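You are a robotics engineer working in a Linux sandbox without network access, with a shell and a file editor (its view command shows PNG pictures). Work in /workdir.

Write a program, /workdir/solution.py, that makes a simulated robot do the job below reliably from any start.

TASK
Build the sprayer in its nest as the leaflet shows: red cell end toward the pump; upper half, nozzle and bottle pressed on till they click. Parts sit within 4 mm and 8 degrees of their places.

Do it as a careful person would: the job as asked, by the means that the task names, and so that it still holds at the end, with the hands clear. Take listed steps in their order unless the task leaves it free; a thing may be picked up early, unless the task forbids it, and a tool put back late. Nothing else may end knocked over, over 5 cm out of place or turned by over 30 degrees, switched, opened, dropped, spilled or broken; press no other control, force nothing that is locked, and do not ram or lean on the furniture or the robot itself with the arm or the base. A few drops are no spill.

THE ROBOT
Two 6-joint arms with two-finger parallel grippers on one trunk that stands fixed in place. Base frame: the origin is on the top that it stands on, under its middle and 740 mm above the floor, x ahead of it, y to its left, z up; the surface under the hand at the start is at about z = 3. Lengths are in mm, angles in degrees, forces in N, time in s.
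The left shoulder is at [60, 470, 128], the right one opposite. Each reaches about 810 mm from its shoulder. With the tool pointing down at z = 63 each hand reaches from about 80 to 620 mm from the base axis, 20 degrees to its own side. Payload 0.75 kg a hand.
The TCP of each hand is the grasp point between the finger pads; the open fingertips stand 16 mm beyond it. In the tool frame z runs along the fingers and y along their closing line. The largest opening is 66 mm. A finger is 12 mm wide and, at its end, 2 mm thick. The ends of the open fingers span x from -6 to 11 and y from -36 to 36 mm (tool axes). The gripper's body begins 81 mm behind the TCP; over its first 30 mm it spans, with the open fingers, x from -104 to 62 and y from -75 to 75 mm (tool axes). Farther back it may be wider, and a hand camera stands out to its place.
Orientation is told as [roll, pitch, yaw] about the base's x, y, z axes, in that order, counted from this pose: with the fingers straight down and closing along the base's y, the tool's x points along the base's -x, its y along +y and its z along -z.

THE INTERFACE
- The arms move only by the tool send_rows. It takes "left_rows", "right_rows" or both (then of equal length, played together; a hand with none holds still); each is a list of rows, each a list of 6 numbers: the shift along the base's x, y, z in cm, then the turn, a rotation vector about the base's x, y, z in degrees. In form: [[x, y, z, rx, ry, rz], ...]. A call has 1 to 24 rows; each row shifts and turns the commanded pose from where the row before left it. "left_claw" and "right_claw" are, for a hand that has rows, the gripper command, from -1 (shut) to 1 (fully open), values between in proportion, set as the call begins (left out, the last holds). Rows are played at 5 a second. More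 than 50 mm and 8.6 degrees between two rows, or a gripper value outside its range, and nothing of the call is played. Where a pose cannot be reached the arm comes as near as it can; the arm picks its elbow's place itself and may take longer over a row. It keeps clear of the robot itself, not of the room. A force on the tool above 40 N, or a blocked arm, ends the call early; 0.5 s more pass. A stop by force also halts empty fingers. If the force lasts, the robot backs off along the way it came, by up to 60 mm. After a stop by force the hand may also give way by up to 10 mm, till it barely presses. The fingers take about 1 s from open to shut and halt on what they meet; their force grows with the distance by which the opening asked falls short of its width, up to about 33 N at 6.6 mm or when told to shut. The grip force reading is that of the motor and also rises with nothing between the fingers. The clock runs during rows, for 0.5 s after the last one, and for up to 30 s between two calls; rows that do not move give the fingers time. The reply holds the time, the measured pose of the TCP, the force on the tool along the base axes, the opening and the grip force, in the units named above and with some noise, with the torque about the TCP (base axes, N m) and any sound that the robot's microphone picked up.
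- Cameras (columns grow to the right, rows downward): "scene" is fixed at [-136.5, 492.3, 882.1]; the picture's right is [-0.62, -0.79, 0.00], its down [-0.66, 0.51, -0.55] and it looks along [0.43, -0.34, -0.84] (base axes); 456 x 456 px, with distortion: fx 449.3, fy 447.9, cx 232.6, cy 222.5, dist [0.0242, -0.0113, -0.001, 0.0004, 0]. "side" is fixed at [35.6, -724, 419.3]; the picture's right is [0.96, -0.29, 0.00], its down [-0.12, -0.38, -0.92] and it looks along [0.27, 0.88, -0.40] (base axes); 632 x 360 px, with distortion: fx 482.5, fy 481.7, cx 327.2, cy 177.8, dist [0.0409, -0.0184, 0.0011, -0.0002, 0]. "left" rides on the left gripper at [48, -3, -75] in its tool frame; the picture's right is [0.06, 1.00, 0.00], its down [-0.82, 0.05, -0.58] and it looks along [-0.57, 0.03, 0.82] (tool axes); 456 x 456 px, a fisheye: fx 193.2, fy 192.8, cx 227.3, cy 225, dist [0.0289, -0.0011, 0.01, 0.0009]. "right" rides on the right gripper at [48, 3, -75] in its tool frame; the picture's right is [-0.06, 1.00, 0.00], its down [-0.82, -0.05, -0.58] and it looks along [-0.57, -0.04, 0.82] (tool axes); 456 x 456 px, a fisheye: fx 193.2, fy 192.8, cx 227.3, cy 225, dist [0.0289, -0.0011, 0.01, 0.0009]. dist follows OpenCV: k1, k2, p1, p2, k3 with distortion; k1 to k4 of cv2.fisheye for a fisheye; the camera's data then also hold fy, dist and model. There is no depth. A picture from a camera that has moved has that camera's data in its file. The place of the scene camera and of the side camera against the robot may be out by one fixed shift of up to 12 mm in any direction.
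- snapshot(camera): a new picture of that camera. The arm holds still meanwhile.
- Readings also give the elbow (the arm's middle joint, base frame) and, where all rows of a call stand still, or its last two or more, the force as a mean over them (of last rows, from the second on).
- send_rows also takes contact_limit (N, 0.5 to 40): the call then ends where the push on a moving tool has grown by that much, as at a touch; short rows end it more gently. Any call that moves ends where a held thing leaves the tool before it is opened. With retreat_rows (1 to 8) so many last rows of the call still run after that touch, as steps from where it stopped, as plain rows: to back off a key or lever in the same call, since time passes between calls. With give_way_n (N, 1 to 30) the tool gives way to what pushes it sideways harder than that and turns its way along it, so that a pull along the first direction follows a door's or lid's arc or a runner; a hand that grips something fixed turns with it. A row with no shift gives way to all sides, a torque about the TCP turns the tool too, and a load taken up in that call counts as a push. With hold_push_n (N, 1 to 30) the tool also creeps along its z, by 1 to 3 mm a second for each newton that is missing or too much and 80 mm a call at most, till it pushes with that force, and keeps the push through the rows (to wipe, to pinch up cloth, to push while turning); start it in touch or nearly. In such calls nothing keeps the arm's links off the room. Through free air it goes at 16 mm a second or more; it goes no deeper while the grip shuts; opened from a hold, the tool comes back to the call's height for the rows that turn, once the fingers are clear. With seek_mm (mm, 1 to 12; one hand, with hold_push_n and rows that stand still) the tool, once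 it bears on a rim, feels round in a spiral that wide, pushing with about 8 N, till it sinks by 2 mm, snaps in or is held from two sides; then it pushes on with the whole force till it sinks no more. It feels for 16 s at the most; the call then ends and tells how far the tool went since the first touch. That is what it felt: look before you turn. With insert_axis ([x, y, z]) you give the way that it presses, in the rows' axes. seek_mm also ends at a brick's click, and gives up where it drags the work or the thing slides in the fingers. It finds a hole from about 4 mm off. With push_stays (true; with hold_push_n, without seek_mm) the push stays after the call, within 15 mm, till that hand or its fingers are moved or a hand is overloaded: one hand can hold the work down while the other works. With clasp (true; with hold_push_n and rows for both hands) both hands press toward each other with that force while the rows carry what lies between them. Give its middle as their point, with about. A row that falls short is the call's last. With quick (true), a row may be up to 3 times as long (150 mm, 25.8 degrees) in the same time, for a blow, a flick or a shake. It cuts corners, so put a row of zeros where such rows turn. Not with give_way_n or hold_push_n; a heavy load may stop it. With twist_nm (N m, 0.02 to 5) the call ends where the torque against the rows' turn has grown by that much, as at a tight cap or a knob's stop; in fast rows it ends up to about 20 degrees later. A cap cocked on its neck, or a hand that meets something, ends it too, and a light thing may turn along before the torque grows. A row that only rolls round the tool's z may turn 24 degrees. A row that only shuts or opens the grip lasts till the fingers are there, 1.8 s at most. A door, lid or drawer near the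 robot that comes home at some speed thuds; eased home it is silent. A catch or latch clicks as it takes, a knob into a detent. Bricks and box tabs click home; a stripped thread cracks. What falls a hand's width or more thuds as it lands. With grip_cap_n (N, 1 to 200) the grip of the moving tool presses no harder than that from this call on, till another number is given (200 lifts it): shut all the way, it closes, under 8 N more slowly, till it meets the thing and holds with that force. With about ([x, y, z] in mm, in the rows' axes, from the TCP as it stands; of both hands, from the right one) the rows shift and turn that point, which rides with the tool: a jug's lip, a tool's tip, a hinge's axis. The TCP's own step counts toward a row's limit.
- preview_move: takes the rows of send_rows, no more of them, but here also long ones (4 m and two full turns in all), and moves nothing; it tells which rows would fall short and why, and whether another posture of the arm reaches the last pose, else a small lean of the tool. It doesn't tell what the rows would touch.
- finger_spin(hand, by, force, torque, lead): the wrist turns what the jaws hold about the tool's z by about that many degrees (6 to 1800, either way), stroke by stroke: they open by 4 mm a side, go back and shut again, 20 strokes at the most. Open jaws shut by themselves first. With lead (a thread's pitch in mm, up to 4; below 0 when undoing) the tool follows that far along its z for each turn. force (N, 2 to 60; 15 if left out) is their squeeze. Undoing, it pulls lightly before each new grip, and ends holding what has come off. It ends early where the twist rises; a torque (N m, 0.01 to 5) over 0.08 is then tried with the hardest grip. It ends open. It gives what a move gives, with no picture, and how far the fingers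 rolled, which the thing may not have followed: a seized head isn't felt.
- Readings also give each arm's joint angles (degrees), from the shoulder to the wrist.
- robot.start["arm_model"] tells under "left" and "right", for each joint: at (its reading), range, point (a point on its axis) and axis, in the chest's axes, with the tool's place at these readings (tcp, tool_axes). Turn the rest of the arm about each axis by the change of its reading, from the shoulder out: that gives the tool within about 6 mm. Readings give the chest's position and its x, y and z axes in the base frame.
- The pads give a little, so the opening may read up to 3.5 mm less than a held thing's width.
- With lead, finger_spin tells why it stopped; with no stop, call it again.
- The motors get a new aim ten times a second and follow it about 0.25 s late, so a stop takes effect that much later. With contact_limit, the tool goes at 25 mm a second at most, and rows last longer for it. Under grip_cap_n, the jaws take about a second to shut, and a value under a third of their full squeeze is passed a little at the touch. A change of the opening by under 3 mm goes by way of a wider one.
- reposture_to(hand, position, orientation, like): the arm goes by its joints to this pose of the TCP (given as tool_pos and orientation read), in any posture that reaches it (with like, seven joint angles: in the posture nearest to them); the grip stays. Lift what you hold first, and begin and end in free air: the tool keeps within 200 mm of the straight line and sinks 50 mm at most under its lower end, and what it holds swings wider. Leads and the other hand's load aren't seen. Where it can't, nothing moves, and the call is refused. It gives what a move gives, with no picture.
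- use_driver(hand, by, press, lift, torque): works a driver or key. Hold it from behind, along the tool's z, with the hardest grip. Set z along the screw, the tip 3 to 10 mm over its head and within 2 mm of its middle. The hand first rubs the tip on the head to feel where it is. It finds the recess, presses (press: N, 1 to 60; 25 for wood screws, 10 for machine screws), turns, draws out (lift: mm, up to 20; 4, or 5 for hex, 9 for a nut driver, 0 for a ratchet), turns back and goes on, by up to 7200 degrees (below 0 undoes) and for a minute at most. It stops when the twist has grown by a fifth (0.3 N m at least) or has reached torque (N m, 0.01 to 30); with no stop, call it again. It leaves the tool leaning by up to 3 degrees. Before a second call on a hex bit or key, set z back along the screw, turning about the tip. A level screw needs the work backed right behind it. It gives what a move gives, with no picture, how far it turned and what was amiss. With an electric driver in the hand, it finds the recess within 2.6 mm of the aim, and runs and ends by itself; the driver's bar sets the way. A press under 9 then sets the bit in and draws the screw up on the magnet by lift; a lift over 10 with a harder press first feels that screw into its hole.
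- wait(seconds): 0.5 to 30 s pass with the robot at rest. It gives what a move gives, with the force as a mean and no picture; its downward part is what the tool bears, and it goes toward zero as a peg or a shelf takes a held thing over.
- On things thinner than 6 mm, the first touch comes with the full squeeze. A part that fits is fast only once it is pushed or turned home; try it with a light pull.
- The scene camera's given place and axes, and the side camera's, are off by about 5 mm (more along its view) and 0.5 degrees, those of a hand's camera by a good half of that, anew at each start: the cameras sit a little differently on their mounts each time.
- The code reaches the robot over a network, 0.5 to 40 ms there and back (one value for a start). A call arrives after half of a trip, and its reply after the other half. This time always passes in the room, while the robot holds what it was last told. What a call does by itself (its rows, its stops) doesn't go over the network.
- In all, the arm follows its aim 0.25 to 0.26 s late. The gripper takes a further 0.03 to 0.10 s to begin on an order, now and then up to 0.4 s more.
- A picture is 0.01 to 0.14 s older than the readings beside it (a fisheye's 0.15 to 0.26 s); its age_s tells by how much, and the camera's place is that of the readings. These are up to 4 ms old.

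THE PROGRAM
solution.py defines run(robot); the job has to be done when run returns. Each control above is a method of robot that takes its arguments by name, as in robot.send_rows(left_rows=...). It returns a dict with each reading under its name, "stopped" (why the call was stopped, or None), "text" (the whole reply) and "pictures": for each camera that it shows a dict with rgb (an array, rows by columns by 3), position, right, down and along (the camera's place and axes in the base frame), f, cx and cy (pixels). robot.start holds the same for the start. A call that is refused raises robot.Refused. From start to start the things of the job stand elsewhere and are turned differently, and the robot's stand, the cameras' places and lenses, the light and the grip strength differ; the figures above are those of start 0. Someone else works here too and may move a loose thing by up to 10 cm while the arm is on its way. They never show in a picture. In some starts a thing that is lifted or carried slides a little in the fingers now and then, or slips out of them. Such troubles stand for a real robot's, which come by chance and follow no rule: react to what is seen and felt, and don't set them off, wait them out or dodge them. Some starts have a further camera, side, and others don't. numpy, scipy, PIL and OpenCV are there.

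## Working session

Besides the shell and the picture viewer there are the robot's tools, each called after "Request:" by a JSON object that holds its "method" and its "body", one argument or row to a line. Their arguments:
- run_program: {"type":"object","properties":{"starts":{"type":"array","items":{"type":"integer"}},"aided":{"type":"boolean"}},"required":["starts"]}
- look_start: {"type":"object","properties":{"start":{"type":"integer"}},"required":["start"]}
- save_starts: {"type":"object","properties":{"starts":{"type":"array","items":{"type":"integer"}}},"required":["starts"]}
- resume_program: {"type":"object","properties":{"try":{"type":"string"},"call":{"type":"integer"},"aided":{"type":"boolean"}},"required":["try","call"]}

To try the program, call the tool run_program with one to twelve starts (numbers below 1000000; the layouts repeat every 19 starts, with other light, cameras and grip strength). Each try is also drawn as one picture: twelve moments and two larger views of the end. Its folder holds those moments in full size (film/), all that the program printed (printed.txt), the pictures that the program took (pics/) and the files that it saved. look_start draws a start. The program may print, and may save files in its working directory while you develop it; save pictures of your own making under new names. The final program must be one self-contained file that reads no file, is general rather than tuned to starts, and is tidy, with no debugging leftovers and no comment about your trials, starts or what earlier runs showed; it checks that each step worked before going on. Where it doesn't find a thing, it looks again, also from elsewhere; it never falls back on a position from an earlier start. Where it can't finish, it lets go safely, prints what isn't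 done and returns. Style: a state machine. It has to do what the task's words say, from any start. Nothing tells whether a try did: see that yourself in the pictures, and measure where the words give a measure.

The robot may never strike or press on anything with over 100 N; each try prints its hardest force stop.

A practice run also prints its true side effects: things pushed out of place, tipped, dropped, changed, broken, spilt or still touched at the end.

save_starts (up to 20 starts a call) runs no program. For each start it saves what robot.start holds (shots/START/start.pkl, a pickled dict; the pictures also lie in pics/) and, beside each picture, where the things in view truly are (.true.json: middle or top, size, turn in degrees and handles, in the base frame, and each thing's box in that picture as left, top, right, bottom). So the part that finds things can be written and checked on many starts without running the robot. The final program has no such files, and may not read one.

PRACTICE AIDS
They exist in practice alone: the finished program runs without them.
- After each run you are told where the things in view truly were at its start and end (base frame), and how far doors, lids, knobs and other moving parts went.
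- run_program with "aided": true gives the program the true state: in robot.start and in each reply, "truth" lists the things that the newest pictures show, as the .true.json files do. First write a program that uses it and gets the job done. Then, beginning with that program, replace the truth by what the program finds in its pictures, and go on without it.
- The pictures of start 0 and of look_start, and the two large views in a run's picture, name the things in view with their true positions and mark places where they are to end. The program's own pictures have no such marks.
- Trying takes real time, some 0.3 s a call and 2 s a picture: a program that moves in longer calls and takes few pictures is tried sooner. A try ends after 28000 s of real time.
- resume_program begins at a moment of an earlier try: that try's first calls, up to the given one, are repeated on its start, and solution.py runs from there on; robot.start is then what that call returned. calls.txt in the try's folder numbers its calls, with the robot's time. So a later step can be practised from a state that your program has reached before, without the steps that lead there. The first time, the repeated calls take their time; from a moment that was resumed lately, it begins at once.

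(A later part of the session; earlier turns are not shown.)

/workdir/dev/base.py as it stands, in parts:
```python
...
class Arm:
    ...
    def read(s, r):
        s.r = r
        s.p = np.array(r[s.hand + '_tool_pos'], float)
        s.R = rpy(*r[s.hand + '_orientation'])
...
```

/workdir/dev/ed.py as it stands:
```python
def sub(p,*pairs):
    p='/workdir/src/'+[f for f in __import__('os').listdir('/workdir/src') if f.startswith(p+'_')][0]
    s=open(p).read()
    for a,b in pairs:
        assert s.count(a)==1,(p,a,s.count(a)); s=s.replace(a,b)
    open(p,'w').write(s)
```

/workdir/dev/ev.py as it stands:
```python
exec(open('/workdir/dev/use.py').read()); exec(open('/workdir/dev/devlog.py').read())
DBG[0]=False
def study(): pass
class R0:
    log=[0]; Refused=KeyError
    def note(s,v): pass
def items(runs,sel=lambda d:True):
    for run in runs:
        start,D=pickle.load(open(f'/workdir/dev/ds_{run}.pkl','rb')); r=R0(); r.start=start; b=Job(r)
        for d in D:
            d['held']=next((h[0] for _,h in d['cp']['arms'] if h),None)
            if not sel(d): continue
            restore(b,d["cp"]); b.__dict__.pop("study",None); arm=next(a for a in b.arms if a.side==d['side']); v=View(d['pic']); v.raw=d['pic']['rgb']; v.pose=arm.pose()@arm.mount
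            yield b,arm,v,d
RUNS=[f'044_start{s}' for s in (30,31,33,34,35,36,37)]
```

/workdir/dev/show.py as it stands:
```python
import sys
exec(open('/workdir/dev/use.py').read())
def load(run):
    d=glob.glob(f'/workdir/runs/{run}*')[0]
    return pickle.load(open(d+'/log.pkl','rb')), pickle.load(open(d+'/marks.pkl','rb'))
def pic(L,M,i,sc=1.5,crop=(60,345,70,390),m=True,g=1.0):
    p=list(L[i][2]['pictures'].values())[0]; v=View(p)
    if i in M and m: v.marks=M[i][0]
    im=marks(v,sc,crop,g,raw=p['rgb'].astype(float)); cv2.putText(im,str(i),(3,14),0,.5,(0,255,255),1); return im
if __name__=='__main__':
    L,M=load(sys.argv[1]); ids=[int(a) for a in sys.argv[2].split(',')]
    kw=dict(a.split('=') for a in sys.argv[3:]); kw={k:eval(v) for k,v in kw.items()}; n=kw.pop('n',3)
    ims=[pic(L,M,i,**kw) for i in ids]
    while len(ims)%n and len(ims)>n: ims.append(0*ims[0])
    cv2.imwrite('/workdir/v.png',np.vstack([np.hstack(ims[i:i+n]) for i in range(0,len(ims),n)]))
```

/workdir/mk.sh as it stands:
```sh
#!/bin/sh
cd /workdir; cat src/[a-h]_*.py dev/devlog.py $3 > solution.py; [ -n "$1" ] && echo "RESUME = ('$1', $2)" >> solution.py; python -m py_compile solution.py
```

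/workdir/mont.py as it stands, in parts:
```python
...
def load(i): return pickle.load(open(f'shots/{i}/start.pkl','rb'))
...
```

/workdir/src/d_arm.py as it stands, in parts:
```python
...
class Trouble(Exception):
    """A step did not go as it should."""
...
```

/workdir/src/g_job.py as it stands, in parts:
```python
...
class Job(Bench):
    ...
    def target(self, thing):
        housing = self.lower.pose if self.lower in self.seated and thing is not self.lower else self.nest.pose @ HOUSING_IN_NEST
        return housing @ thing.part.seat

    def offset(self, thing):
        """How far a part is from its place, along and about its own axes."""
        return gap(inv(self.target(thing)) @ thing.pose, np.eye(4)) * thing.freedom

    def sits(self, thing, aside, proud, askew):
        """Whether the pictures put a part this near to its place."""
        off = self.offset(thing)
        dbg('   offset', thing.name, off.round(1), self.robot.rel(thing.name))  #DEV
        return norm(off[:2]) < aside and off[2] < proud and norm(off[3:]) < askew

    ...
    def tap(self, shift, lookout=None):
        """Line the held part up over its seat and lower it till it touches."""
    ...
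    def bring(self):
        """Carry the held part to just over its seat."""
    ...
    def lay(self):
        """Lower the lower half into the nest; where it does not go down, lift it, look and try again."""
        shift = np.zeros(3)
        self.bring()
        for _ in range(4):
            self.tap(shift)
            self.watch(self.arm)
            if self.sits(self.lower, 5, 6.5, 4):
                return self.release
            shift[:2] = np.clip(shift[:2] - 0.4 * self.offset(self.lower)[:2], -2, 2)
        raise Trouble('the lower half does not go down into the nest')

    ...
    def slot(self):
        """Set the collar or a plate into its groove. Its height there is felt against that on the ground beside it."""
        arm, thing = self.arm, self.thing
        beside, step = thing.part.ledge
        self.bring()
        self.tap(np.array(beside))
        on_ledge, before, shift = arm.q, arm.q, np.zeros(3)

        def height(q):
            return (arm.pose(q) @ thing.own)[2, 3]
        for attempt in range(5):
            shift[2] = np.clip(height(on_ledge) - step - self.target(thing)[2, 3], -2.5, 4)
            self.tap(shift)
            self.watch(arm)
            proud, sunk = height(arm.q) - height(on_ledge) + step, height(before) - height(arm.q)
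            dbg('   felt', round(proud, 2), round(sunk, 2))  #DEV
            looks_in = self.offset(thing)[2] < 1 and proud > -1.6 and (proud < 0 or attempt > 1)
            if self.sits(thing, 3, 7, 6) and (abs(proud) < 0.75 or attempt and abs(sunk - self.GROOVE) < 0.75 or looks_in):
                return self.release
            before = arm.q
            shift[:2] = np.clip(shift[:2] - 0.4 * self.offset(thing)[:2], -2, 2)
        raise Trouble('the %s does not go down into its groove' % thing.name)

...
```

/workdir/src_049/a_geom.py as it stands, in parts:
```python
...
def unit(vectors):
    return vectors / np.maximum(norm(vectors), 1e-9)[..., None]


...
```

```bash
cd /workdir; for d in runs/049_*; do echo "== $d"; awk '/^STATE slot muzzle/{p=1} /^STATE (release|recover)/{p=0} p' $d/dbg.txt | grep -E "settle|touch|felt|offset|SETBACK" | cut -c1-150; done | head -150
```

```text
== runs/049_start49
   settle 5 [ 0.   0.6  0.5  0.1 -0.3 -0. ]
   touch 4.3 F -1.5 7.76 lag 1.5
   settle 6 [0.2 0.5 1.4 0.1 2.1 0.1]
   touch 2.8 F -2.0 9.59 lag 1.4
   felt 2.31 -0.46
   offset muzzle plate [ 0.4  0.8  3.6  0.6 -2.8 -0.9] T [345, -65, 29] 0 92 [12, 47]
   settle 4 [ 0.4 -0.4 -0.   0.6  0.7  0. ]
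   touch 3.9 F 0.6 7.45 lag 1.3
   felt 2.96 -0.65
   offset muzzle plate [-0.3  2.1  4.5 -0.  -0.7  0.1] T [344, -64, 30] 1 91 [11, 48]
   settle 3 [-0.3  0.1 -0.1  0.  -0.  -0.1]
   touch 4.2 F -3.7 6.22 lag 1.1
   felt 3.2 -0.25
   offset muzzle plate [ 0.2  2.4  4.6  0.8 -0.2  0.3] T [344, -63, 30] 1 92 [11, 49]
   settle 2 [ 0.  -0.3 -0.2  0.2 -1.2  0. ]
   touch 4.5 F -2.7 7.06 lag 1.4
   felt 2.99 0.21
   offset muzzle plate [-0.3  0.5  4.3  0.2  1.3  0.1] T [343, -66, 30] 1 91 [11, 49]
   settle 3 [ 0.1 -0.4  0.5  0.5 -0.4 -0.2]
   touch 3.8 F -3.1 6.71 lag 1.5
   felt 2.94 0.06
   offset muzzle plate [-0.3  1.1  4.3  0.1  0.4  0.1] T [343, -66, 30] 1 91 [11, 49]
SETBACK the muzzle plate does not go down into its groove
   settle 6 [-0.   0.7  0.6  0.4 -0.7 -0. ]
   touch 1.6 F 0.3 10.24 lag 1.5
   settle 3 [-0.1  0.   1.1  0.7 -0.4  0. ]
   touch 4.0 F -2.2 8.0 lag 1.5
   felt 2.05 -0.2
   offset muzzle plate [0.1 3.4 4.9 0.1 0.1 0.2] T [344, -62, 30] 1 91 [11, 49]
   settle 4 [-0.2 -0.1 -0.9  0.4 -0.3 -0. ]
   touch 7.7 F -2.6 7.58 lag 1.2
   felt 0.25 1.8
   offset muzzle plate [-0.5 -0.6  3.1 -0.6  0.9 -0.1] T [344, -66, 28] 1 90 [9, 47]
== runs/049_start55
   settle 4 [-0.5  0.2  1.1  0.9 -0.3 -0.1]
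   touch 3.2 F 0.4 6.43 lag 1.4
   settle 3 [ 0.3  0.2 -0.2 -0.4  0.4  0.2]
   touch 4.9 F -2.4 7.03 lag 1.4
   felt 2.11 -0.26
   offset muzzle plate [-0.1  1.4  3.4  0.7 -1.   0.2] T [394, -65, 30] 1 90 [11, 49]
   settle 2 [ 0.3 -0.3  1.4  0.8  0.3  0.1]
   touch 3.4 F 0.8 6.4 lag 1.0
   felt 2.21 -0.1
   offset muzzle plate [ 0.3  2.1  4.  -0.3 -0.7 -0.1] T [393, -65, 30] 1 89 [11, 50]
   settle 4 [ 0.5  0.3  0.6  0.6 -0.4 -0. ]
   touch 5.8 F -1.8 7.85 lag 1.4
   felt 0.61 1.59
   offset muzzle plate [ 0.2  0.3  2.4 -0.5  0.5  0.5] T [391, -68, 29] 1 89 [9, 49]
== runs/049_start57
   settle 8 [ 0.   0.6  0.9 -0.3 -2.2 -0.3]
   touch 3.2 F -2.7 7.61 lag 1.3
   settle 4 [ 0.3 -0.3 -1.2 -0.   0.4 -0.1]
   touch 8.4 F -3.2 7.91 lag 1.6
   felt -0.22 2.07
   offset muzzle plate [ 0.   0.3  0.9 -0.2 -0.2 -0. ] T [344, -66, 28] 1 90 [11, 45]
== runs/049_start61
== runs/049_start62
   settle 3 [ 0.2 -0.4  0.4  0.6 -1.  -0.3]
   touch 2.1 F -2.5 8.41 lag 1.4
   settle 6 [ 0.4 -0.6  0.6 -0.3 -1.2  0.1]
   touch 4.9 F -2.0 6.09 lag 1.0
   felt 1.52 0.33
   offset muzzle plate [0.4 3.1 3.8 0.8 1.5 0.2] T [394, -63, 30] 1 92 [11, 49]
   settle 2 [-0.2  0.2 -1.3  0.5  0.4 -0.1]
   touch 7.9 F 2.0 7.82 lag 1.4
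   felt 0.26 1.26
   offset muzzle plate [ 0.8 -0.2  2.2 -0.2 -0.5  0.5] T [395, -67, 29] 1 90 [11, 46]
== runs/049_start63
   settle 3 [-0.3  0.2  1.3  0.7 -0.4 -0.2]
   touch 3.0 F -2.8 8.28 lag 1.3
   settle 4 [-0.  -0.5  0.1  0.   0.2  0.2]
   touch 6.8 F -1.3 6.94 lag 1.3
   felt 0.11 1.74
   offset muzzle plate [-0.3 -0.3  1.3 -0.2 -0.2 -0.2] T [344, -116, 28] 1 90 [11, 45]
== runs/049_start64
== runs/049_start65
   settle 3 [-0.   0.1  0.6  0.9 -0.1 -0.1]
   touch 2.9 F -0.1 7.84 lag 1.2
   settle 6 [ 0.4  0.3 -0.  -0.1 -0.1 -0.1]
   touch 6.7 F -2.2 9.81 lag 1.6
   felt 0.04 1.81
   offset muzzle plate [ 0.   0.2  2.1  0.5 -1.1 -0.2] T [344, -118, 28] 0 90 [11, 45]
== runs/049_start66
   settle 2 [-0.1  0.4  1.2  1.  -0.2  0.3]
   touch 2.5 F 2.0 9.81 lag 1.2
   settle 2 [-0.3  0.2  0.7  0.6 -0.1 -0.2]
   touch 6.2 F 2.0 9.68 lag 1.3
   felt 0.1 1.75
   offset muzzle plate [-0.2  0.3  1.5 -0.2  0.  -0. ] T [194, -66, 28] 1 90 [11, 45]
== runs/049_start67
   settle 2 [-0.   0.3  0.6  1.2  0.2  0.2]
   touch 2.7 F -0.2 9.89 lag 1.4
   settle 6 [ 0.2 -0.4 -1.   0.2 -0.4  0.1]
   touch 7.9 F -2.0 8.75 lag 1.2
   felt 0.21 1.64
   offset muzzle plate [ 0.1 -0.6  2.2  0.3 -0.2 -0.7] T [344, -118, 28] 0 90 [11, 45]
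== runs/049_start69
   settle 3 [ 0.3  0.5  0.5  0.6 -0.4 -0.1]
   touch 2.9 F 1.6 7.67 lag 1.6
   settle 2 [ 0.1 -0.1  0.5 -0.8  0.   0.1]
   touch 4.7 F -3.3 6.56 lag 1.4
   felt 1.78 0.07
   offset muzzle plate [ 0.1  2.1  3.7  1.5 -0.8 -0. ] T [395, -114, 30] 1 92 [12, 47]
   settle 2 [-0.1  0.4  1.1  0.6 -0.3 -0. ]
   touch 4.9 F 1.4 8.72 lag 1.4
   felt 0.76 1.02
   offset muzzle plate [ 0.7  0.7  2.8 -0.2  0.2 -0.4] T [395, -115, 29] 1 90 [11, 47]
   settle 3 [-0.2 -0.   0.3  0.3  0.4 -0. ]
   touch 5.5 F -2.1 7.5 lag 1.1
   felt 0.76 0.0
   offset muzzle plate [ 0.8  0.3  3.  -0.2 -0.4 -0.1] T [395, -115, 29] 1 90 [11, 47]
   settle 3 [-0.1  0.3 -1.3  0.6  0.1  0.1]
   touch 7.3 F -1.8 7.71 lag 1.3
   felt 0.36 0.39
   offset muzzle plate [ 0.6 -1.6  3.5 -0.4 -0.8  0.1] T [395, -117, 29] 1 89 [10, 47]
== runs/049_start70
   settle 3 [ 0.1 -0.5  0.6  0.3 -0.4  0.2]
   touch 3.4 F 1.1 7.55 lag 1.2
   settle 2 [-0.1 -0.4  0.3  0.4 -0.5 -0. ]
   touch 6.8 F 1.4 7.11 lag 1.1
   felt -0.01 1.86
   offset muzzle plate [-0.7 -1.5  1.4 -0.3  0.   0.1] T [241, -120, 28] 1 88 [10, 46]
```

```bash
cd /workdir; cat dev/calls.py; grep -n -A22 "^STATE slot muzzle" runs/049_start62/dbg.txt | cut -c1-200; grep -n -A22 "^STATE slot muzzle" runs/049_start55/dbg.txt | cut -c1-200
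```

```text
import sys,pickle,glob,numpy as np
np.set_printoptions(precision=1,suppress=True,linewidth=200)
L=pickle.load(open(glob.glob(f'/workdir/runs/{sys.argv[1]}*')[0]+'/log.pkl','rb'))
for i in range(int(sys.argv[2]),int(sys.argv[3])):
    n,kw,r=L[i]
    if n!='send_rows': print(i,n); continue
    s='left' if 'left_rows' in kw else 'right'; R=np.array(kw[s+'_rows']); 
    print(i,s[0],len(R),(R.sum(0)*[10,10,10,1,1,1]),'->',np.array(r[s+'_tool_pos']),np.array(r[s+'_joint angles'])[[0,1,3,4,5,6]],'F',np.array(r[s+'_wrist_force']),r[s+'_opening'],r.get('heard') or '',(r['stopped'] or '')[:60])
297:STATE slot muzzle plate call 263
298-   widened muzzle plate 6 [0.56 0.6 ] [0.75 0.53]
299-   look 265 r nest 0.92/0.31 lower half 0.79/0.49 muzzle plate 0.75/0.53
300-   look 268 r nest 0.80/0.15 lower half 0.62/0.39 muzzle plate 0.87/0.59
301-   settle 3 [ 0.2 -0.4  0.4  0.6 -1.  -0.3]
302-   touch 2.1 F -2.5 8.41 lag 1.4
303-   widened lower half 0 [0.38 0.36] [0.67 0.29]
304-   look 279 r nest 0.76/0.13 lower half 0.67/0.29 muzzle plate 0.79/0.58
305-   settle 6 [ 0.4 -0.6  0.6 -0.3 -1.2  0.1]
306-   touch 4.9 F -2.0 6.09 lag 1.0
307-   look 291 r nest 0.86/0.12 lower half 0.77/0.34 muzzle plate 0.94/0.52
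308-   felt 1.52 0.33
309-   offset muzzle plate [0.4 3.1 3.8 0.8 1.5 0.2] T [394, -63, 30] 1 92 [11, 49]
310-   look 294 r nest 0.87/0.23 lower half 0.81/0.37 muzzle plate 0.81/0.55
311-   settle 2 [-0.2  0.2 -1.3  0.5  0.4 -0.1]
312-   touch 7.9 F 2.0 7.82 lag 1.4
313-   look 302 r nest 0.93/0.23 lower half 0.90/0.36 muzzle plate 0.92/0.50
314-   felt 0.26 1.26
315-   offset muzzle plate [ 0.8 -0.2  2.2 -0.2 -0.5  0.5] T [395, -67, 29] 1 90 [11, 46]
316-STATE release muzzle plate call 302
317-STATE check muzzle plate call 306
318-   look 307 r nest 0.93/0.42 lower half 0.79/0.50 muzzle plate 0.76/0.67
319-   look 309 r nest 0.99/0.43 lower half 0.78/0.69 muzzle plate 0.90/0.70
240:STATE slot muzzle plate call 365
241-   widened muzzle plate 0 [0.6  0.58] [0.84 0.59]
242-   look 367 r nest 0.84/0.30 lower half 0.90/0.46 muzzle plate 0.84/0.59
243-   look 370 r nest 0.76/0.14 lower half 0.80/0.39 muzzle plate 0.94/0.62
244-   settle 4 [-0.5  0.2  1.1  0.9 -0.3 -0.1]
245-   touch 3.2 F 0.4 6.43 lag 1.4
246-   look 380 r nest 0.77/0.24 lower half 0.93/0.42 muzzle plate 0.86/0.60
247-   settle 3 [ 0.3  0.2 -0.2 -0.4  0.4  0.2]
248-   touch 4.9 F -2.4 7.03 lag 1.4
249-   look 391 r nest 0.65/0.15 lower half 0.63/0.38 muzzle plate 0.98/0.59
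250-   felt 2.11 -0.26
251-   offset muzzle plate [-0.1  1.4  3.4  0.7 -1.   0.2] T [394, -65, 30] 1 90 [11, 49]
252-   look 394 r nest 0.68/0.15 lower half 0.85/0.45 muzzle plate 0.96/0.60
253-   settle 2 [ 0.3 -0.3  1.4  0.8  0.3  0.1]
254-   touch 3.4 F 0.8 6.4 lag 1.0
255-   look 400 r nest 0.83/0.14 lower half 0.49/0.36 muzzle plate 0.98/0.56
256-   felt 2.21 -0.1
257-   offset muzzle plate [ 0.3  2.1  4.  -0.3 -0.7 -0.1] T [393, -65, 30] 1 89 [11, 50]
258-   look 403 r nest 0.79/0.15 lower half 0.78/0.38 muzzle plate 0.77/0.60
259-   settle 4 [ 0.5  0.3  0.6  0.6 -0.4 -0. ]
260-   touch 5.8 F -1.8 7.85 lag 1.4
261-   look 414 r nest 0.83/0.14 lower half 0.88/0.34 muzzle plate 0.84/0.56
262-   felt 0.61 1.59
```

```bash
cd /workdir; cat > /tmp/tr.py <<'EOF'
import sys,pickle,glob,numpy as np
np.set_printoptions(precision=1,suppress=True,linewidth=220)
L=pickle.load(open(glob.glob(f'/workdir/runs/{sys.argv[1]}*')[0]+'/log.pkl','rb'))
for i in range(int(sys.argv[2]),int(sys.argv[3])):
    n,kw,r=L[i]
    T={t['name']:t for t in r.get('truth',[])}
    tt=' '.join('%s %s %s %s'%(k[:6],T[k]['centre'],T[k]['yaw'],T[k]['tilt']) for k in T if k in ('lower housing half',sys.argv[4]))
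    if n!='send_rows': print(i,n,tt); continue
    s='left' if 'left_rows' in kw else 'right'; R=np.array(kw[s+'_rows']); 
    print(i,s[0],len(R),(R.sum(0)*[10,10,10,1,1,1]),'->',np.array(r[s+'_tool_pos']),np.array(r[s+'_orientation']),'F',np.array(r[s+'_wrist_force']),r[s+'_opening'],tt)
EOF
python /tmp/tr.py 049_start62 264 303 "muzzle plate"
```

```text
264 r 10 [-55.5 182.9  -3.7   0.9   0.1  -0.5] -> [392.2 -63.3  79.3] [  2.2   3.1 178.1] F [-1.9 -0.5  1.4] 4.3 lower  [333.0, 29.0, 18.0] -90.0 0 muzzle [393.0, -69.0, 57.0] 0.0 91
265 snapshot lower  [333.0, 29.0, 18.0] -90.0 0 muzzle [393.0, -69.0, 57.0] 0.0 91
266 r 4 [  5.8  -1.1 -12.1  -0.    4.   -0. ] -> [396.5 -65.4  64.2] [  2.5  -1.1 178. ] F [-6.4 -8.1 -0.6] 4.3 lower  [333.0, 29.0, 18.0] -90.0 0 muzzle [396.0, -70.0, 43.0] 0.0 91
267 r 4 [-1.3  7.5 -8.   0.1 -0.6  0.1] -> [395.9 -58.9  56.6] [  2.7  -0.8 177.9] F [-5.9 -8.6 -0.1] 4.3 lower  [334.0, 29.0, 18.0] -90.0 0 muzzle [395.0, -64.0, 35.0] 0.0 90
268 snapshot lower  [334.0, 29.0, 18.0] -90.0 0 muzzle [395.0, -64.0, 35.0] 0.0 90
269 r 2 [-2.1  0.6 -6.6 -0.2  0.9  0.7] -> [395.4 -57.8  51.8] [  2.6  -1.3 178.6] F [-4.8 -7.3  0.4] 4.3 lower  [334.0, 31.0, 18.0] -89.0 0 muzzle [394.0, -63.0, 30.0] 1.0 91
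270 r 2 [ 2.7  0.5 18.3  1.2 -1.6 -0.4] -> [395.4 -57.9  52.7] [  2.7  -1.1 178.5] F [ 4.3  5.4 -1.7] 4.3 lower  [334.0, 31.0, 18.0] -89.0 0 muzzle [395.0, -63.0, 31.0] 1.0 91
271 r 2 [ 0.4 -0.3  0.8 -0.  -0.2 -0.1] -> [395.7 -57.8  53.8] [  2.6  -1.  178.6] F [ 4.7  5.9 -2.5] 4.3 lower  [334.0, 31.0, 18.0] -89.0 0 muzzle [395.0, -63.0, 32.0] 1.0 91
272 r 3 [ -1.   -1.2 -14.1  -1.2   0.9   0. ] -> [396.  -57.8  54.3] [  2.7  -0.9 178.5] F [-6.9 -8.8 -1.4] 4.3 lower  [334.0, 31.0, 18.0] -89.0 0 muzzle [395.0, -63.0, 33.0] 1.0 91
273 r 3 [-0.2 -0.2 -2.5 -0.2  0.2  0. ] -> [396.  -57.6  53.9] [  2.6  -0.8 178.5] F [2.4 2.6 2.7] 4.3 lower  [334.0, 31.0, 18.0] -89.0 0 muzzle [395.0, -63.0, 32.0] 1.0 91
274 r 3 [-0.2 -0.3 -2.5 -0.2  0.2  0. ] -> [395.8 -57.5  53.5] [  2.7  -0.8 178.5] F [0.3 0.2 2.3] 4.3 lower  [334.0, 31.0, 18.0] -89.0 0 muzzle [395.0, -63.0, 32.0] 1.0 91
275 r 3 [-0.2 -0.3 -2.5 -0.2  0.2  0. ] -> [395.3 -57.5  51.8] [  2.8  -1.  178.5] F [-5.8 -5.9  3.9] 4.3 lower  [334.0, 31.0, 18.0] -89.0 0 muzzle [394.0, -63.0, 30.0] 1.0 90
276 r 3 [-0.2 -0.3 -2.5 -0.2  0.2 -0. ] -> [395.3 -57.4  51.7] [  2.9  -1.  178.5] F [-6.  -7.3  5.2] 4.3 lower  [334.0, 31.0, 18.0] -89.0 0 muzzle [394.0, -63.0, 30.0] 1.0 90
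277 r 3 [ 1.9  2.3 30.7  1.9 -1.5 -0.1] -> [395.7 -57.6  58. ] [  2.9  -0.8 178.5] F [ 2.1  1.  -4.7] 4.3 lower  [334.0, 31.0, 18.0] -89.0 0 muzzle [395.0, -63.0, 36.0] 1.0 90
278 r 4 [ 0.2 -8.  -2.6  0.  -0.4  0.1] -> [396.6 -63.1  60.3] [  2.6  -0.7 178.5] F [ 8.  10.4 -1. ] 4.3 lower  [334.0, 31.0, 18.0] -89.0 0 muzzle [396.0, -69.0, 39.0] 1.0 91
279 snapshot lower  [334.0, 31.0, 18.0] -89.0 0 muzzle [396.0, -69.0, 39.0] 1.0 91
280 r 2 [ -4.5   0.8 -22.5  -1.1   2.4   0.5] -> [394.3 -62.3  56.2] [  2.4  -1.4 178.9] F [ 0.5 -0.7  1.8] 4.3 lower  [334.0, 31.0, 18.0] -89.0 0 muzzle [393.0, -67.0, 35.0] 1.0 91
281 r 2 [ 4.6  2.7 18.9  1.9 -2.2  0.1] -> [396.  -63.   55.3] [  2.3  -0.8 178.9] F [ 4.1  4.3 -2.3] 4.3 lower  [334.0, 31.0, 18.0] -89.0 0 muzzle [395.0, -68.0, 34.0] 1.0 91
282 r 2 [ 0.1  2.7  2.3  0.9 -0.1 -0.1] -> [397.  -59.4  59.4] [  1.1  -0.3 178.9] F [ 6.1  7.1 -0.9] 4.3 lower  [334.0, 31.0, 18.0] -89.0 0 muzzle [397.0, -64.0, 38.0] 1.0 92
283 r 2 [ -1.9  -2.4 -16.9  -1.7   1.4  -0. ] -> [396.6 -59.4  57.8] [  1.2  -0.5 178.9] F [-3.1 -4.3  0.9] 4.3 lower  [334.0, 31.0, 18.0] -89.0 0 muzzle [396.0, -64.0, 36.0] 1.0 92
284 r 2 [ 0.7 -1.2  0.  -0.3 -0.2  0.1] -> [396.4 -61.5  55.7] [  1.9  -0.6 178.9] F [-5.4 -7.2 -0.9] 4.3 lower  [334.0, 31.0, 18.0] -89.0 0 muzzle [396.0, -66.0, 34.0] 1.0 91
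285 r 2 [ 1.   3.3 15.8  1.9 -1.1 -0.1] -> [396.1 -59.9  56.4] [  1.5  -0.7 178.8] F [ 2.6  3.5 -2. ] 4.3 lower  [334.0, 31.0, 18.0] -89.0 0 muzzle [396.0, -65.0, 35.0] 1.0 92
286 r 3 [ -1.   -1.2 -14.6  -1.2   1.   -0. ] -> [396.5 -59.1  57.2] [  1.3  -0.6 178.8] F [-4.8 -4.9 -0.4] 4.3 lower  [334.0, 31.0, 18.0] -89.0 0 muzzle [396.0, -64.0, 36.0] 1.0 92
287 r 3 [-0.2 -0.2 -2.5 -0.2  0.2  0. ] -> [397.1 -58.4  56.8] [  1.1  -0.4 178.8] F [0.2 0.7 2.8] 4.3 lower  [334.0, 31.0, 18.0] -89.0 0 muzzle [397.0, -63.0, 35.0] 1.0 92
288 r 3 [-0.2 -0.2 -2.5 -0.2  0.2  0. ] -> [396.6 -58.2  55.5] [  1.1  -0.7 178.8] F [-5.9 -6.5  3.1] 4.3 lower  [334.0, 31.0, 18.0] -89.0 0 muzzle [396.0, -63.0, 34.0] 1.0 92
289 r 3 [-0.2 -0.3 -2.5 -0.2  0.2 -0. ] -> [394.9 -58.4  51.5] [  1.7  -1.1 178.9] F [-7.2 -7.4  1.5] 4.3 lower  [334.0, 31.0, 18.0] -89.0 0 muzzle [394.0, -63.0, 30.0] 1.0 92
290 r 3 [-0.2 -0.3 -2.5 -0.2  0.2  0. ] -> [394.8 -58.4  51.4] [  1.7  -1.1 178.9] F [1.2 2.1 6.5] 4.3 lower  [334.0, 31.0, 18.0] -89.0 0 muzzle [394.0, -63.0, 30.0] 1.0 92
291 snapshot lower  [334.0, 31.0, 18.0] -89.0 0 muzzle [394.0, -63.0, 30.0] 1.0 92
292 r 3 [ 2.5  3.  28.   1.6 -1.3 -0.4] -> [395.2 -59.   58.4] [  2.   -1.  178.7] F [-0.4  0.2 -3.3] 4.3 lower  [334.0, 31.0, 18.0] -89.0 0 muzzle [395.0, -64.0, 37.0] 1.0 91
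293 r 4 [-3.7 -3.6 -2.8 -0.9 -1.3  0.1] -> [394.2 -62.8  58.5] [  2.4   0.5 178.6] F [ 7.2  8.6 -1. ] 4.3 lower  [334.0, 31.0, 18.0] -89.0 0 muzzle [394.0, -68.0, 37.0] 1.0 91
294 snapshot lower  [334.0, 31.0, 18.0] -89.0 0 muzzle [394.0, -68.0, 37.0] 1.0 91
295 r 2 [ 1.   1.3  0.   0.3 -0.3  0.6] -> [395.2 -62.2  58.6] [  2.2   0.8 178.7] F [ 5.5  6.  -0.8] 4.3 lower  [334.0, 31.0, 18.0] -89.0 0 muzzle [395.0, -67.0, 37.0] 1.0 91
296 r 2 [  1.   -0.6 -16.6  -1.2   0.5   0. ] -> [397.1 -61.5  58.5] [  2.1   1.3 179. ] F [-1.2 -2.1  2. ] 4.3 lower  [334.0, 31.0, 18.0] -89.0 0 muzzle [397.0, -67.0, 37.0] 1.0 91
297 r 3 [-0.2 -0.2 -2.5 -0.2  0.2 -0. ] -> [397.2 -61.1  57.2] [  1.9   1.4 179. ] F [-0.3 -1.1  2.9] 4.3 lower  [334.0, 31.0, 18.0] -89.0 0 muzzle [398.0, -66.0, 35.0] 1.0 91
298 r 3 [-0.2 -0.3 -2.5 -0.2  0.2 -0. ] -> [395.4 -61.   50.9] [  2.7   0.8 179.4] F [-5.7 -7.2 -0.1] 4.3 lower  [334.0, 31.0, 18.0] -89.0 0 muzzle [395.0, -67.0, 29.0] 1.0 91
299 r 3 [-0.2 -0.3 -2.5 -0.2  0.2  0. ] -> [395.4 -60.9  50.6] [  2.6   0.8 179.4] F [1.7 2.8 5.4] 4.3 lower  [334.0, 32.0, 18.0] -89.0 0 muzzle [395.0, -67.0, 29.0] 1.0 91
300 r 3 [-0.2 -0.3 -2.5 -0.2  0.2 -0. ] -> [395.4 -60.9  50.6] [  2.6   0.8 179.4] F [-4.8 -7.3  3.9] 4.3 lower  [334.0, 32.0, 18.0] -89.0 0 muzzle [395.0, -67.0, 29.0] 1.0 91
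301 r 3 [-0.2 -0.3 -2.5 -0.2  0.2  0. ] -> [395.4 -60.8  50.5] [  2.6   0.8 179.3] F [-3.5 -4.2  8.8] 4.3 lower  [334.0, 32.0, 18.0] -89.0 0 muzzle [395.0, -67.0, 29.0] 1.0 90
302 snapshot lower  [334.0, 32.0, 18.0] -89.0 0 muzzle [395.0, -67.0, 29.0] 1.0 90
```

```bash
cd /workdir; cat dev/multi.py; python dev/multi.py "049_start62:268,279,291,294,302,307" sc=1.4 n=3 "crop=(0,345,20,436)"
```

```text
import sys
__name__='x'; exec(open('/workdir/dev/show.py').read())
kw=dict(a.split('=') for a in sys.argv[2:]); kw={k:eval(v) for k,v in kw.items()}; n=kw.pop('n',3); ims=[]
for spec in sys.argv[1].split(';'):
    run,ids=spec.split(':'); L,M=load(run)
    ims+=[pic(L,M,int(i),**kw) for i in ids.split(',')]
while len(ims)%n and len(ims)>n: ims.append(0*ims[0])
cv2.imwrite('/workdir/v.png',np.vstack([np.hstack(ims[i:i+n]) for i in range(0,len(ims),n)]))
```

View /workdir/v.png

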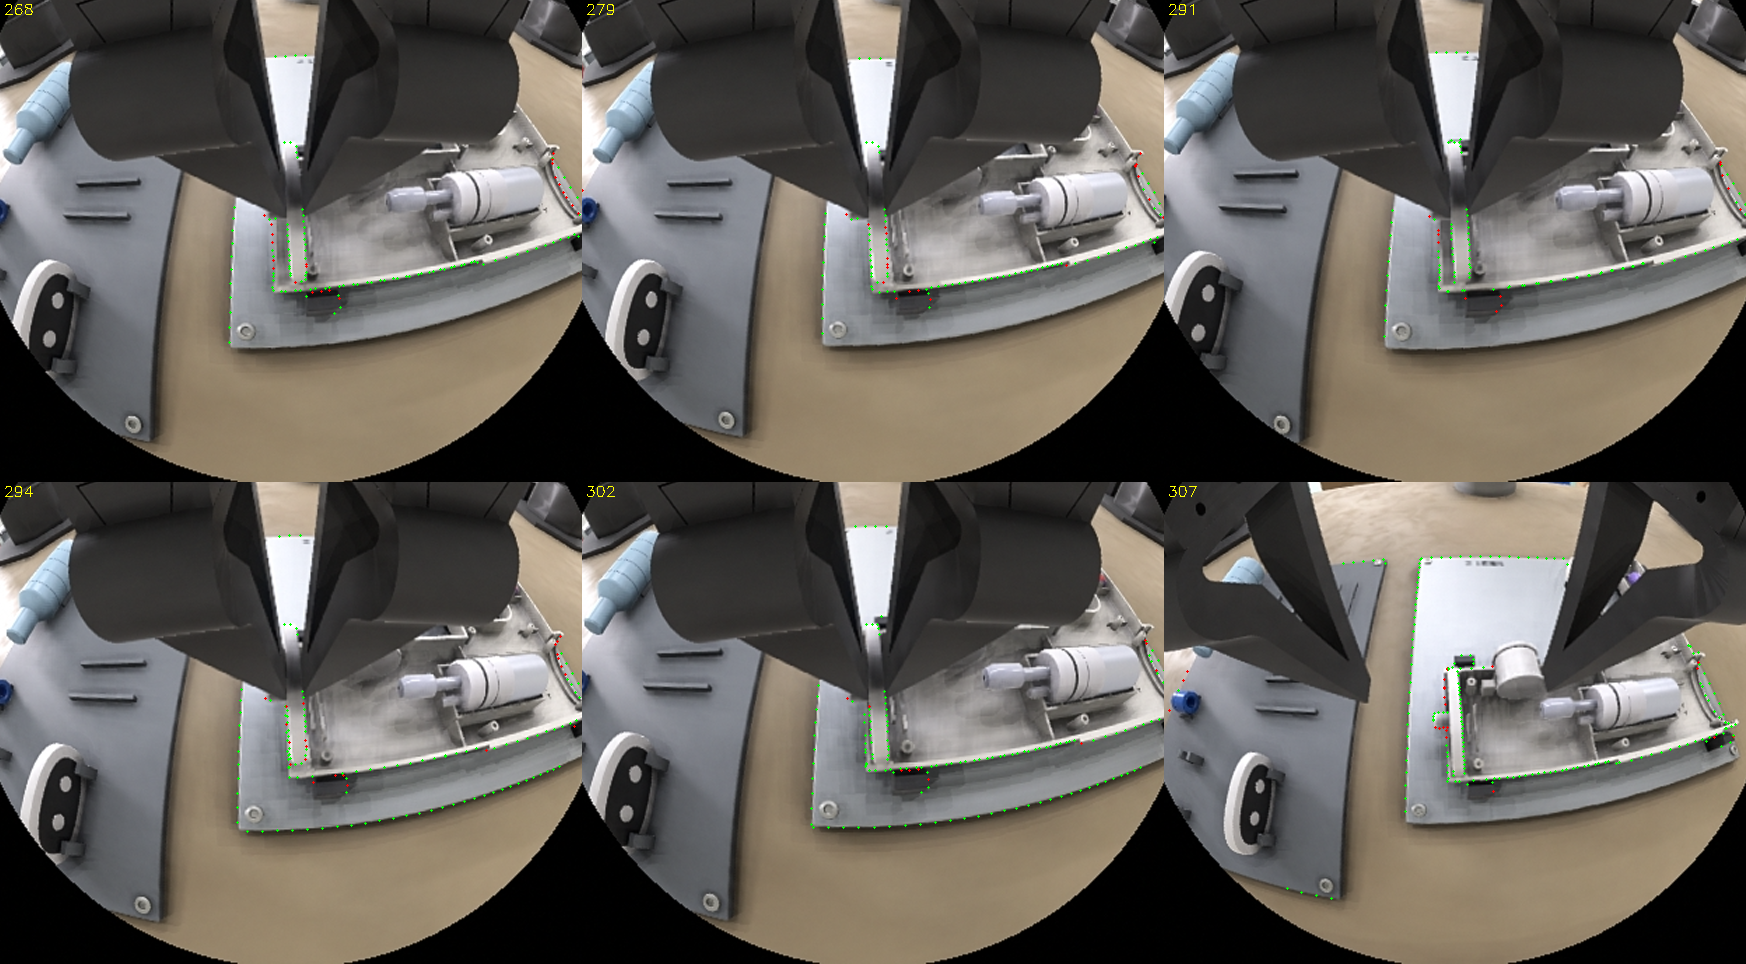

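```bash
cd /workdir; grep -n -A16 "^STATE slot collar" runs/049_start55/dbg.txt | head -24| cut -c1-200; python /tmp/tr.py 049_start55 174 198 "flanged bottle collar"
```

```text
160:STATE slot collar call 172
161-   widened lower half 0 [0.53 0.4 ] [0.74 0.41]
162-   look 174 r nest 0.96/0.35 lower half 0.74/0.41 collar 0.86/0.65
163-   look 177 r nest 0.98/0.31 lower half 0.71/0.38 collar 0.90/0.64
164-   settle 5 [ 0.  -0.5 -0.6 -1.  -0.9  0.1]
165-   touch 0.3 F 1.8 9.84 lag 1.6
166-   look 188 r nest 0.98/0.31 lower half 0.70/0.42 collar 0.86/0.65
167-   settle 4 [-0.2 -0.5 -0.8  0.5  0.8  0.1]
168-   touch 12.0 F -0.8 11.23 lag 1.3
169-   look 202 r nest 0.98/0.27 lower half 0.71/0.41 collar 0.88/0.62
170-   felt -4.59 7.19
171-   offset collar [ 0.4  1.1 -0.2 -0.  -0.2 -0.4] T [368, -26, 28] -90 89 [13, 43]
172-   look 205 r nest 0.99/0.31 lower half 0.68/0.41 collar 0.89/0.65
173-   settle 4 [ 0.2 -0.1 -1.  -0.2 -0.6  0. ]
174-   touch 8.6 F -1.1 7.36 lag 1.2
175-   look 218 r nest 0.98/0.30 lower half 0.69/0.43 collar 0.92/0.64
176-   felt -1.02 -3.56
--
198:STATE slot collar call 273
199-   look 275 r nest 1.00/0.36 lower half 0.70/0.40 collar 0.80/0.65
200-   look 278 r nest 0.97/0.30 lower half 0.80/0.39 collar 0.90/0.65
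201-   settle 8 [-0.1 -0.3 -1.4  0.  -0.5  0.2]
202-   touch 5.7 F -2.7 6.15 lag 1.4
203-   look 296 r nest 0.96/0.29 lower half 0.75/0.41 collar 0.93/0.65
174 snapshot lower  [334.0, 31.0, 18.0] -90.0 0 flange [367.0, -25.0, 55.0] -90.0 89
175 r 4 [ 0.3 -1.1  4.   1.2 -1.4  0.1] -> [366.  -19.1  61.5] [-0.4  0.3 92.1] F [ 8.7 12.6 -0.3] 21.3 lower  [334.0, 31.0, 18.0] -90.0 0 flange [367.0, -27.0, 43.0] -90.0 89
176 r 3 [  5.7  -2.7 -23.6  -1.3   0.8   0.1] -> [371.4 -20.8  55.1] [-0.8  0.  92.5] F [-1.5 -2.6  1.6] 21.3 lower  [334.0, 31.0, 18.0] -90.0 0 flange [372.0, -29.0, 36.0] -90.0 89
177 snapshot lower  [334.0, 31.0, 18.0] -90.0 0 flange [372.0, -29.0, 36.0] -90.0 89
178 r 2 [-2.3  2.5 -3.   0.6  0.8 -0.4] -> [370.  -19.2  53.4] [-0.3 -0.4 92.1] F [1.6 1.8 2.9] 21.3 lower  [334.0, 31.0, 18.0] -90.0 0 flange [371.0, -27.0, 35.0] -90.0 89
179 r 2 [ 0.9  1.3  0.   0.4 -0.3  0.4] -> [369.9 -18.6  50.9] [-0.2 -0.6 92.5] F [ 0.1 -1.2  1.7] 21.3 lower  [334.0, 31.0, 18.0] -90.0 0 flange [370.0, -26.0, 32.0] -90.0 89
180 r 2 [ 1.4  2.  19.1  1.7 -1.2 -0.3] -> [370.5 -19.   54.7] [-0.4 -1.1 92.1] F [ 7.2  9.9 -1.8] 21.3 lower  [334.0, 31.0, 18.0] -90.0 0 flange [371.0, -26.0, 36.0] -90.0 89
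181 r 2 [ -1.4   0.9 -15.7  -0.7   1.    0.4] -> [369.8 -17.3  54.4] [-0.1 -1.7 92.6] F [-0.6 -1.7  3.4] 21.3 lower  [334.0, 31.0, 18.0] -90.0 0 flange [370.0, -24.0, 35.0] -90.0 88
182 r 2 [ 1.  -0.7 -0.  -0.2 -0.3 -0.3] -> [370.5 -17.5  54.1] [-0.3 -1.6 92.2] F [-1.5 -2.3  1.8] 21.3 lower  [334.0, 31.0, 18.0] -90.0 0 flange [371.0, -25.0, 35.0] -90.0 89
183 r 3 [-0.2 -0.3 -2.6 -0.2  0.2  0. ] -> [370.5 -17.4  54. ] [-0.3 -1.6 92.2] F [ -7.5 -10.2   4.2] 21.3 lower  [334.0, 31.0, 18.0] -90.0 0 flange [371.0, -25.0, 35.0] -90.0 89
184 r 3 [-0.2 -0.3 -2.6 -0.2  0.2 -0. ] -> [370.6 -17.3  53.9] [-0.5 -1.4 92.3] F [ -6.9 -10.8   5.1] 21.3 lower  [334.0, 31.0, 18.0] -90.0 0 flange [371.0, -25.0, 35.0] -90.0 89
185 r 3 [-0.2 -0.3 -2.6 -0.2  0.2  0. ] -> [370.9 -17.1  53.8] [-0.6 -1.5 92.3] F [-0.9 -2.5 10.7] 21.3 lower  [334.0, 31.0, 18.0] -90.0 0 flange [371.0, -24.0, 35.0] -90.0 88
186 r 2 [ 0.6  0.9 28.1  1.7 -1.2 -0. ] -> [369.1 -17.4  57.4] [-0.2 -1.  92.3] F [-1.5 -1.3 -3.4] 21.3 lower  [334.0, 31.0, 18.0] -90.0 0 flange [369.0, -25.0, 39.0] -90.0 88
187 r 3 [-6.9 -3.8 -1.6 -2.  -0.  -0.1] -> [361.9 -17.3  58. ] [-0.4  0.4 92.5] F [ 5.5 10.4 -1.5] 21.3 lower  [334.0, 31.0, 18.0] -90.0 0 flange [362.0, -25.0, 39.0] -90.0 88
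188 snapshot lower  [334.0, 31.0, 18.0] -90.0 0 flange [362.0, -25.0, 39.0] -90.0 88
189 r 2 [ 4.5 -0.7  0.2 -0.2 -1.3  0.2] -> [365.4 -19.6  57.9] [-1.6  0.9 92.6] F [ 8.  12.4 -0.1] 21.3 lower  [334.0, 31.0, 18.0] -90.0 0 flange [366.0, -28.0, 39.0] -90.0 89
190 r 2 [ 0.6  3.6  0.1  1.  -0.2 -0. ] -> [365.7 -17.6  58. ] [-1.8  0.3 92.2] F [ 4.8  8.8 -1. ] 21.3 lower  [334.0, 31.0, 18.0] -90.0 0 flange [367.0, -25.0, 39.0] -90.0 90
191 r 2 [ 0.2  0.3  0.   0.1 -0.1  0.1] -> [365.9 -17.4  58.3] [-1.8  0.2 92.3] F [ 3.2  4.6 -1.4] 21.3 lower  [334.0, 31.0, 18.0] -90.0 0 flange [367.0, -25.0, 40.0] -90.0 90
192 r 2 [ 0.1  0.2  0.   0.  -0.   0.1] -> [366.7 -16.4  58.4] [-2.  -0.1 92.6] F [ 6.7  8.8 -0.8] 21.3 lower  [334.0, 31.0, 18.0] -90.0 0 flange [368.0, -24.0, 40.0] -90.0 90
193 r 3 [ -0.7  -1.1 -12.7  -1.1   0.7   0. ] -> [366.4 -16.   57.7] [-2.  -0.2 92.6] F [-3.2 -4.8 -0.3] 21.3 lower  [334.0, 31.0, 18.0] -90.0 0 flange [367.0, -24.0, 39.0] -90.0 90
194 r 3 [-0.2 -0.2 -2.6 -0.2  0.2  0. ] -> [366.3 -16.2  57.5] [-1.9 -0.2 92.6] F [-1.3 -1.1  1.5] 21.3 lower  [334.0, 31.0, 18.0] -90.0 0 flange [367.0, -24.0, 39.0] -90.0 90
195 r 3 [-0.2 -0.3 -2.6 -0.2  0.2 -0. ] -> [366.2 -16.5  54.8] [-1.8  0.  92.6] F [-3.6 -3.8  1. ] 21.3 lower  [334.0, 31.0, 18.0] -90.0 0 flange [367.0, -24.0, 36.0] -90.0 90
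196 r 3 [-0.2 -0.3 -2.6 -0.2  0.2 -0. ] -> [366.1 -16.9  51.7] [-1.6  0.3 92.6] F [-2.7 -4.1  1. ] 21.3 lower  [334.0, 31.0, 18.0] -90.0 0 flange [367.0, -25.0, 33.0] -90.0 89
197 r 3 [-0.2 -0.3 -2.6 -0.2  0.2  0. ] -> [366.1 -17.3  49.6] [-1.5  0.4 92.6] F [-3.3 -3.6 -0.7] 21.3 lower  [334.0, 31.0, 18.0] -90.0 0 flange [367.0, -25.0, 31.0] -90.0 89
```

```bash
cd /workdir; cat > /tmp/e.py <<'EOF'
exec(open('dev/ed.py').read())
sub('g',('''        self.bring()
        self.tap(np.array(beside))
        on_ledge, before, shift = arm.q, arm.q, np.zeros(3)
''','''        self.bring()
        for _ in range(2):
            self.tap(beside)
            if self.offset(thing)[2] < step + 2.5:
                break
        on_ledge, before, shift = arm.q, arm.q, np.zeros(3)
'''),
('''        for attempt in range(5):
            shift[2] = np.clip(height(on_ledge) - step - self.target(thing)[2, 3], -2.5, 4)
            self.tap(shift)
''','''        for attempt, probe in enumerate(np.outer((0, 0, -1.3, 1.3, -2.6, 2.6), unit(np.array(beside)))):
            shift[2] = np.clip(height(on_ledge) - step - self.target(thing)[2, 3], -2.5, 4)
            self.tap(shift + probe)
'''),
('self.sits(thing, 3, 7, 6) and (abs(proud)','self.sits(thing, 3, 5, 6) and (abs(proud)'),
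('''            shift[:2] = np.clip(shift[:2] - 0.4 * self.offset(thing)[:2], -2, 2)
        raise Trouble('the %s does not go down into its groove''','''            shift[:2] = np.clip(shift + 0.45 * (probe - self.offset(thing)[:3]), -3, 3)[:2]
        raise Trouble('the %s does not go down into its groove'''))
EOF
python /tmp/e.py; ./mk.sh; cp -r src src_050; cat dev/sum.sh; cat dev/ev6.py | head -30
```

```text
#!/bin/sh
# usage: sum.sh run [from-line] [count]
grep -v "guess\|STATE choose\|STATE release\|STATE recover\|  push" /workdir/runs/$1/dbg.txt | awk '/plan/{p=$0; next} {if(p){print p; p=""} print}' | cut -c1-150 | sed -n "${2:-1},$((${2:-1}+${3:-60}))p"
exec(open('/workdir/dev/ev.py').read())
kw=dict(a.split('=') for a in sys.argv[2:]); kw={k:eval(v) for k,v in kw.items()}; n=kw.pop('n',3); ims=[]
for spec in sys.argv[1].split(';'):
    run,ids=spec.split(':'); ids=[int(i) for i in ids.split(',')]
    for b,arm,v,d in items([run if '_' in run else '046_start'+run],lambda d:d['i'] in ids):
        T=[b.things[n_] for n_ in d['things']]
        F=[t for t in dict.fromkeys([b.nest]+[b.lower]*(b.lower in b.seated)+T) if t.known]
        S=b.world.fit(v,arm,F); print(run,d['i'],{t.name:np.round(S[t],2) for t in F})
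        im=marks(v,kw.get('sc',1.5),kw.get('crop',(60,345,70,390)),kw.get('g',1.0),raw=v.raw.astype(float)); cv2.putText(im,'%s:%d'%(run,d['i']),(3,14),0,.5,(0,255,255),1); ims.append(im)
while len(ims)%n and len(ims)>n: ims.append(0*ims[0])
cv2.imwrite('/workdir/v.png',np.vstack([np.hstack(ims[i:i+n]) for i in range(0,len(ims),n)]))
```

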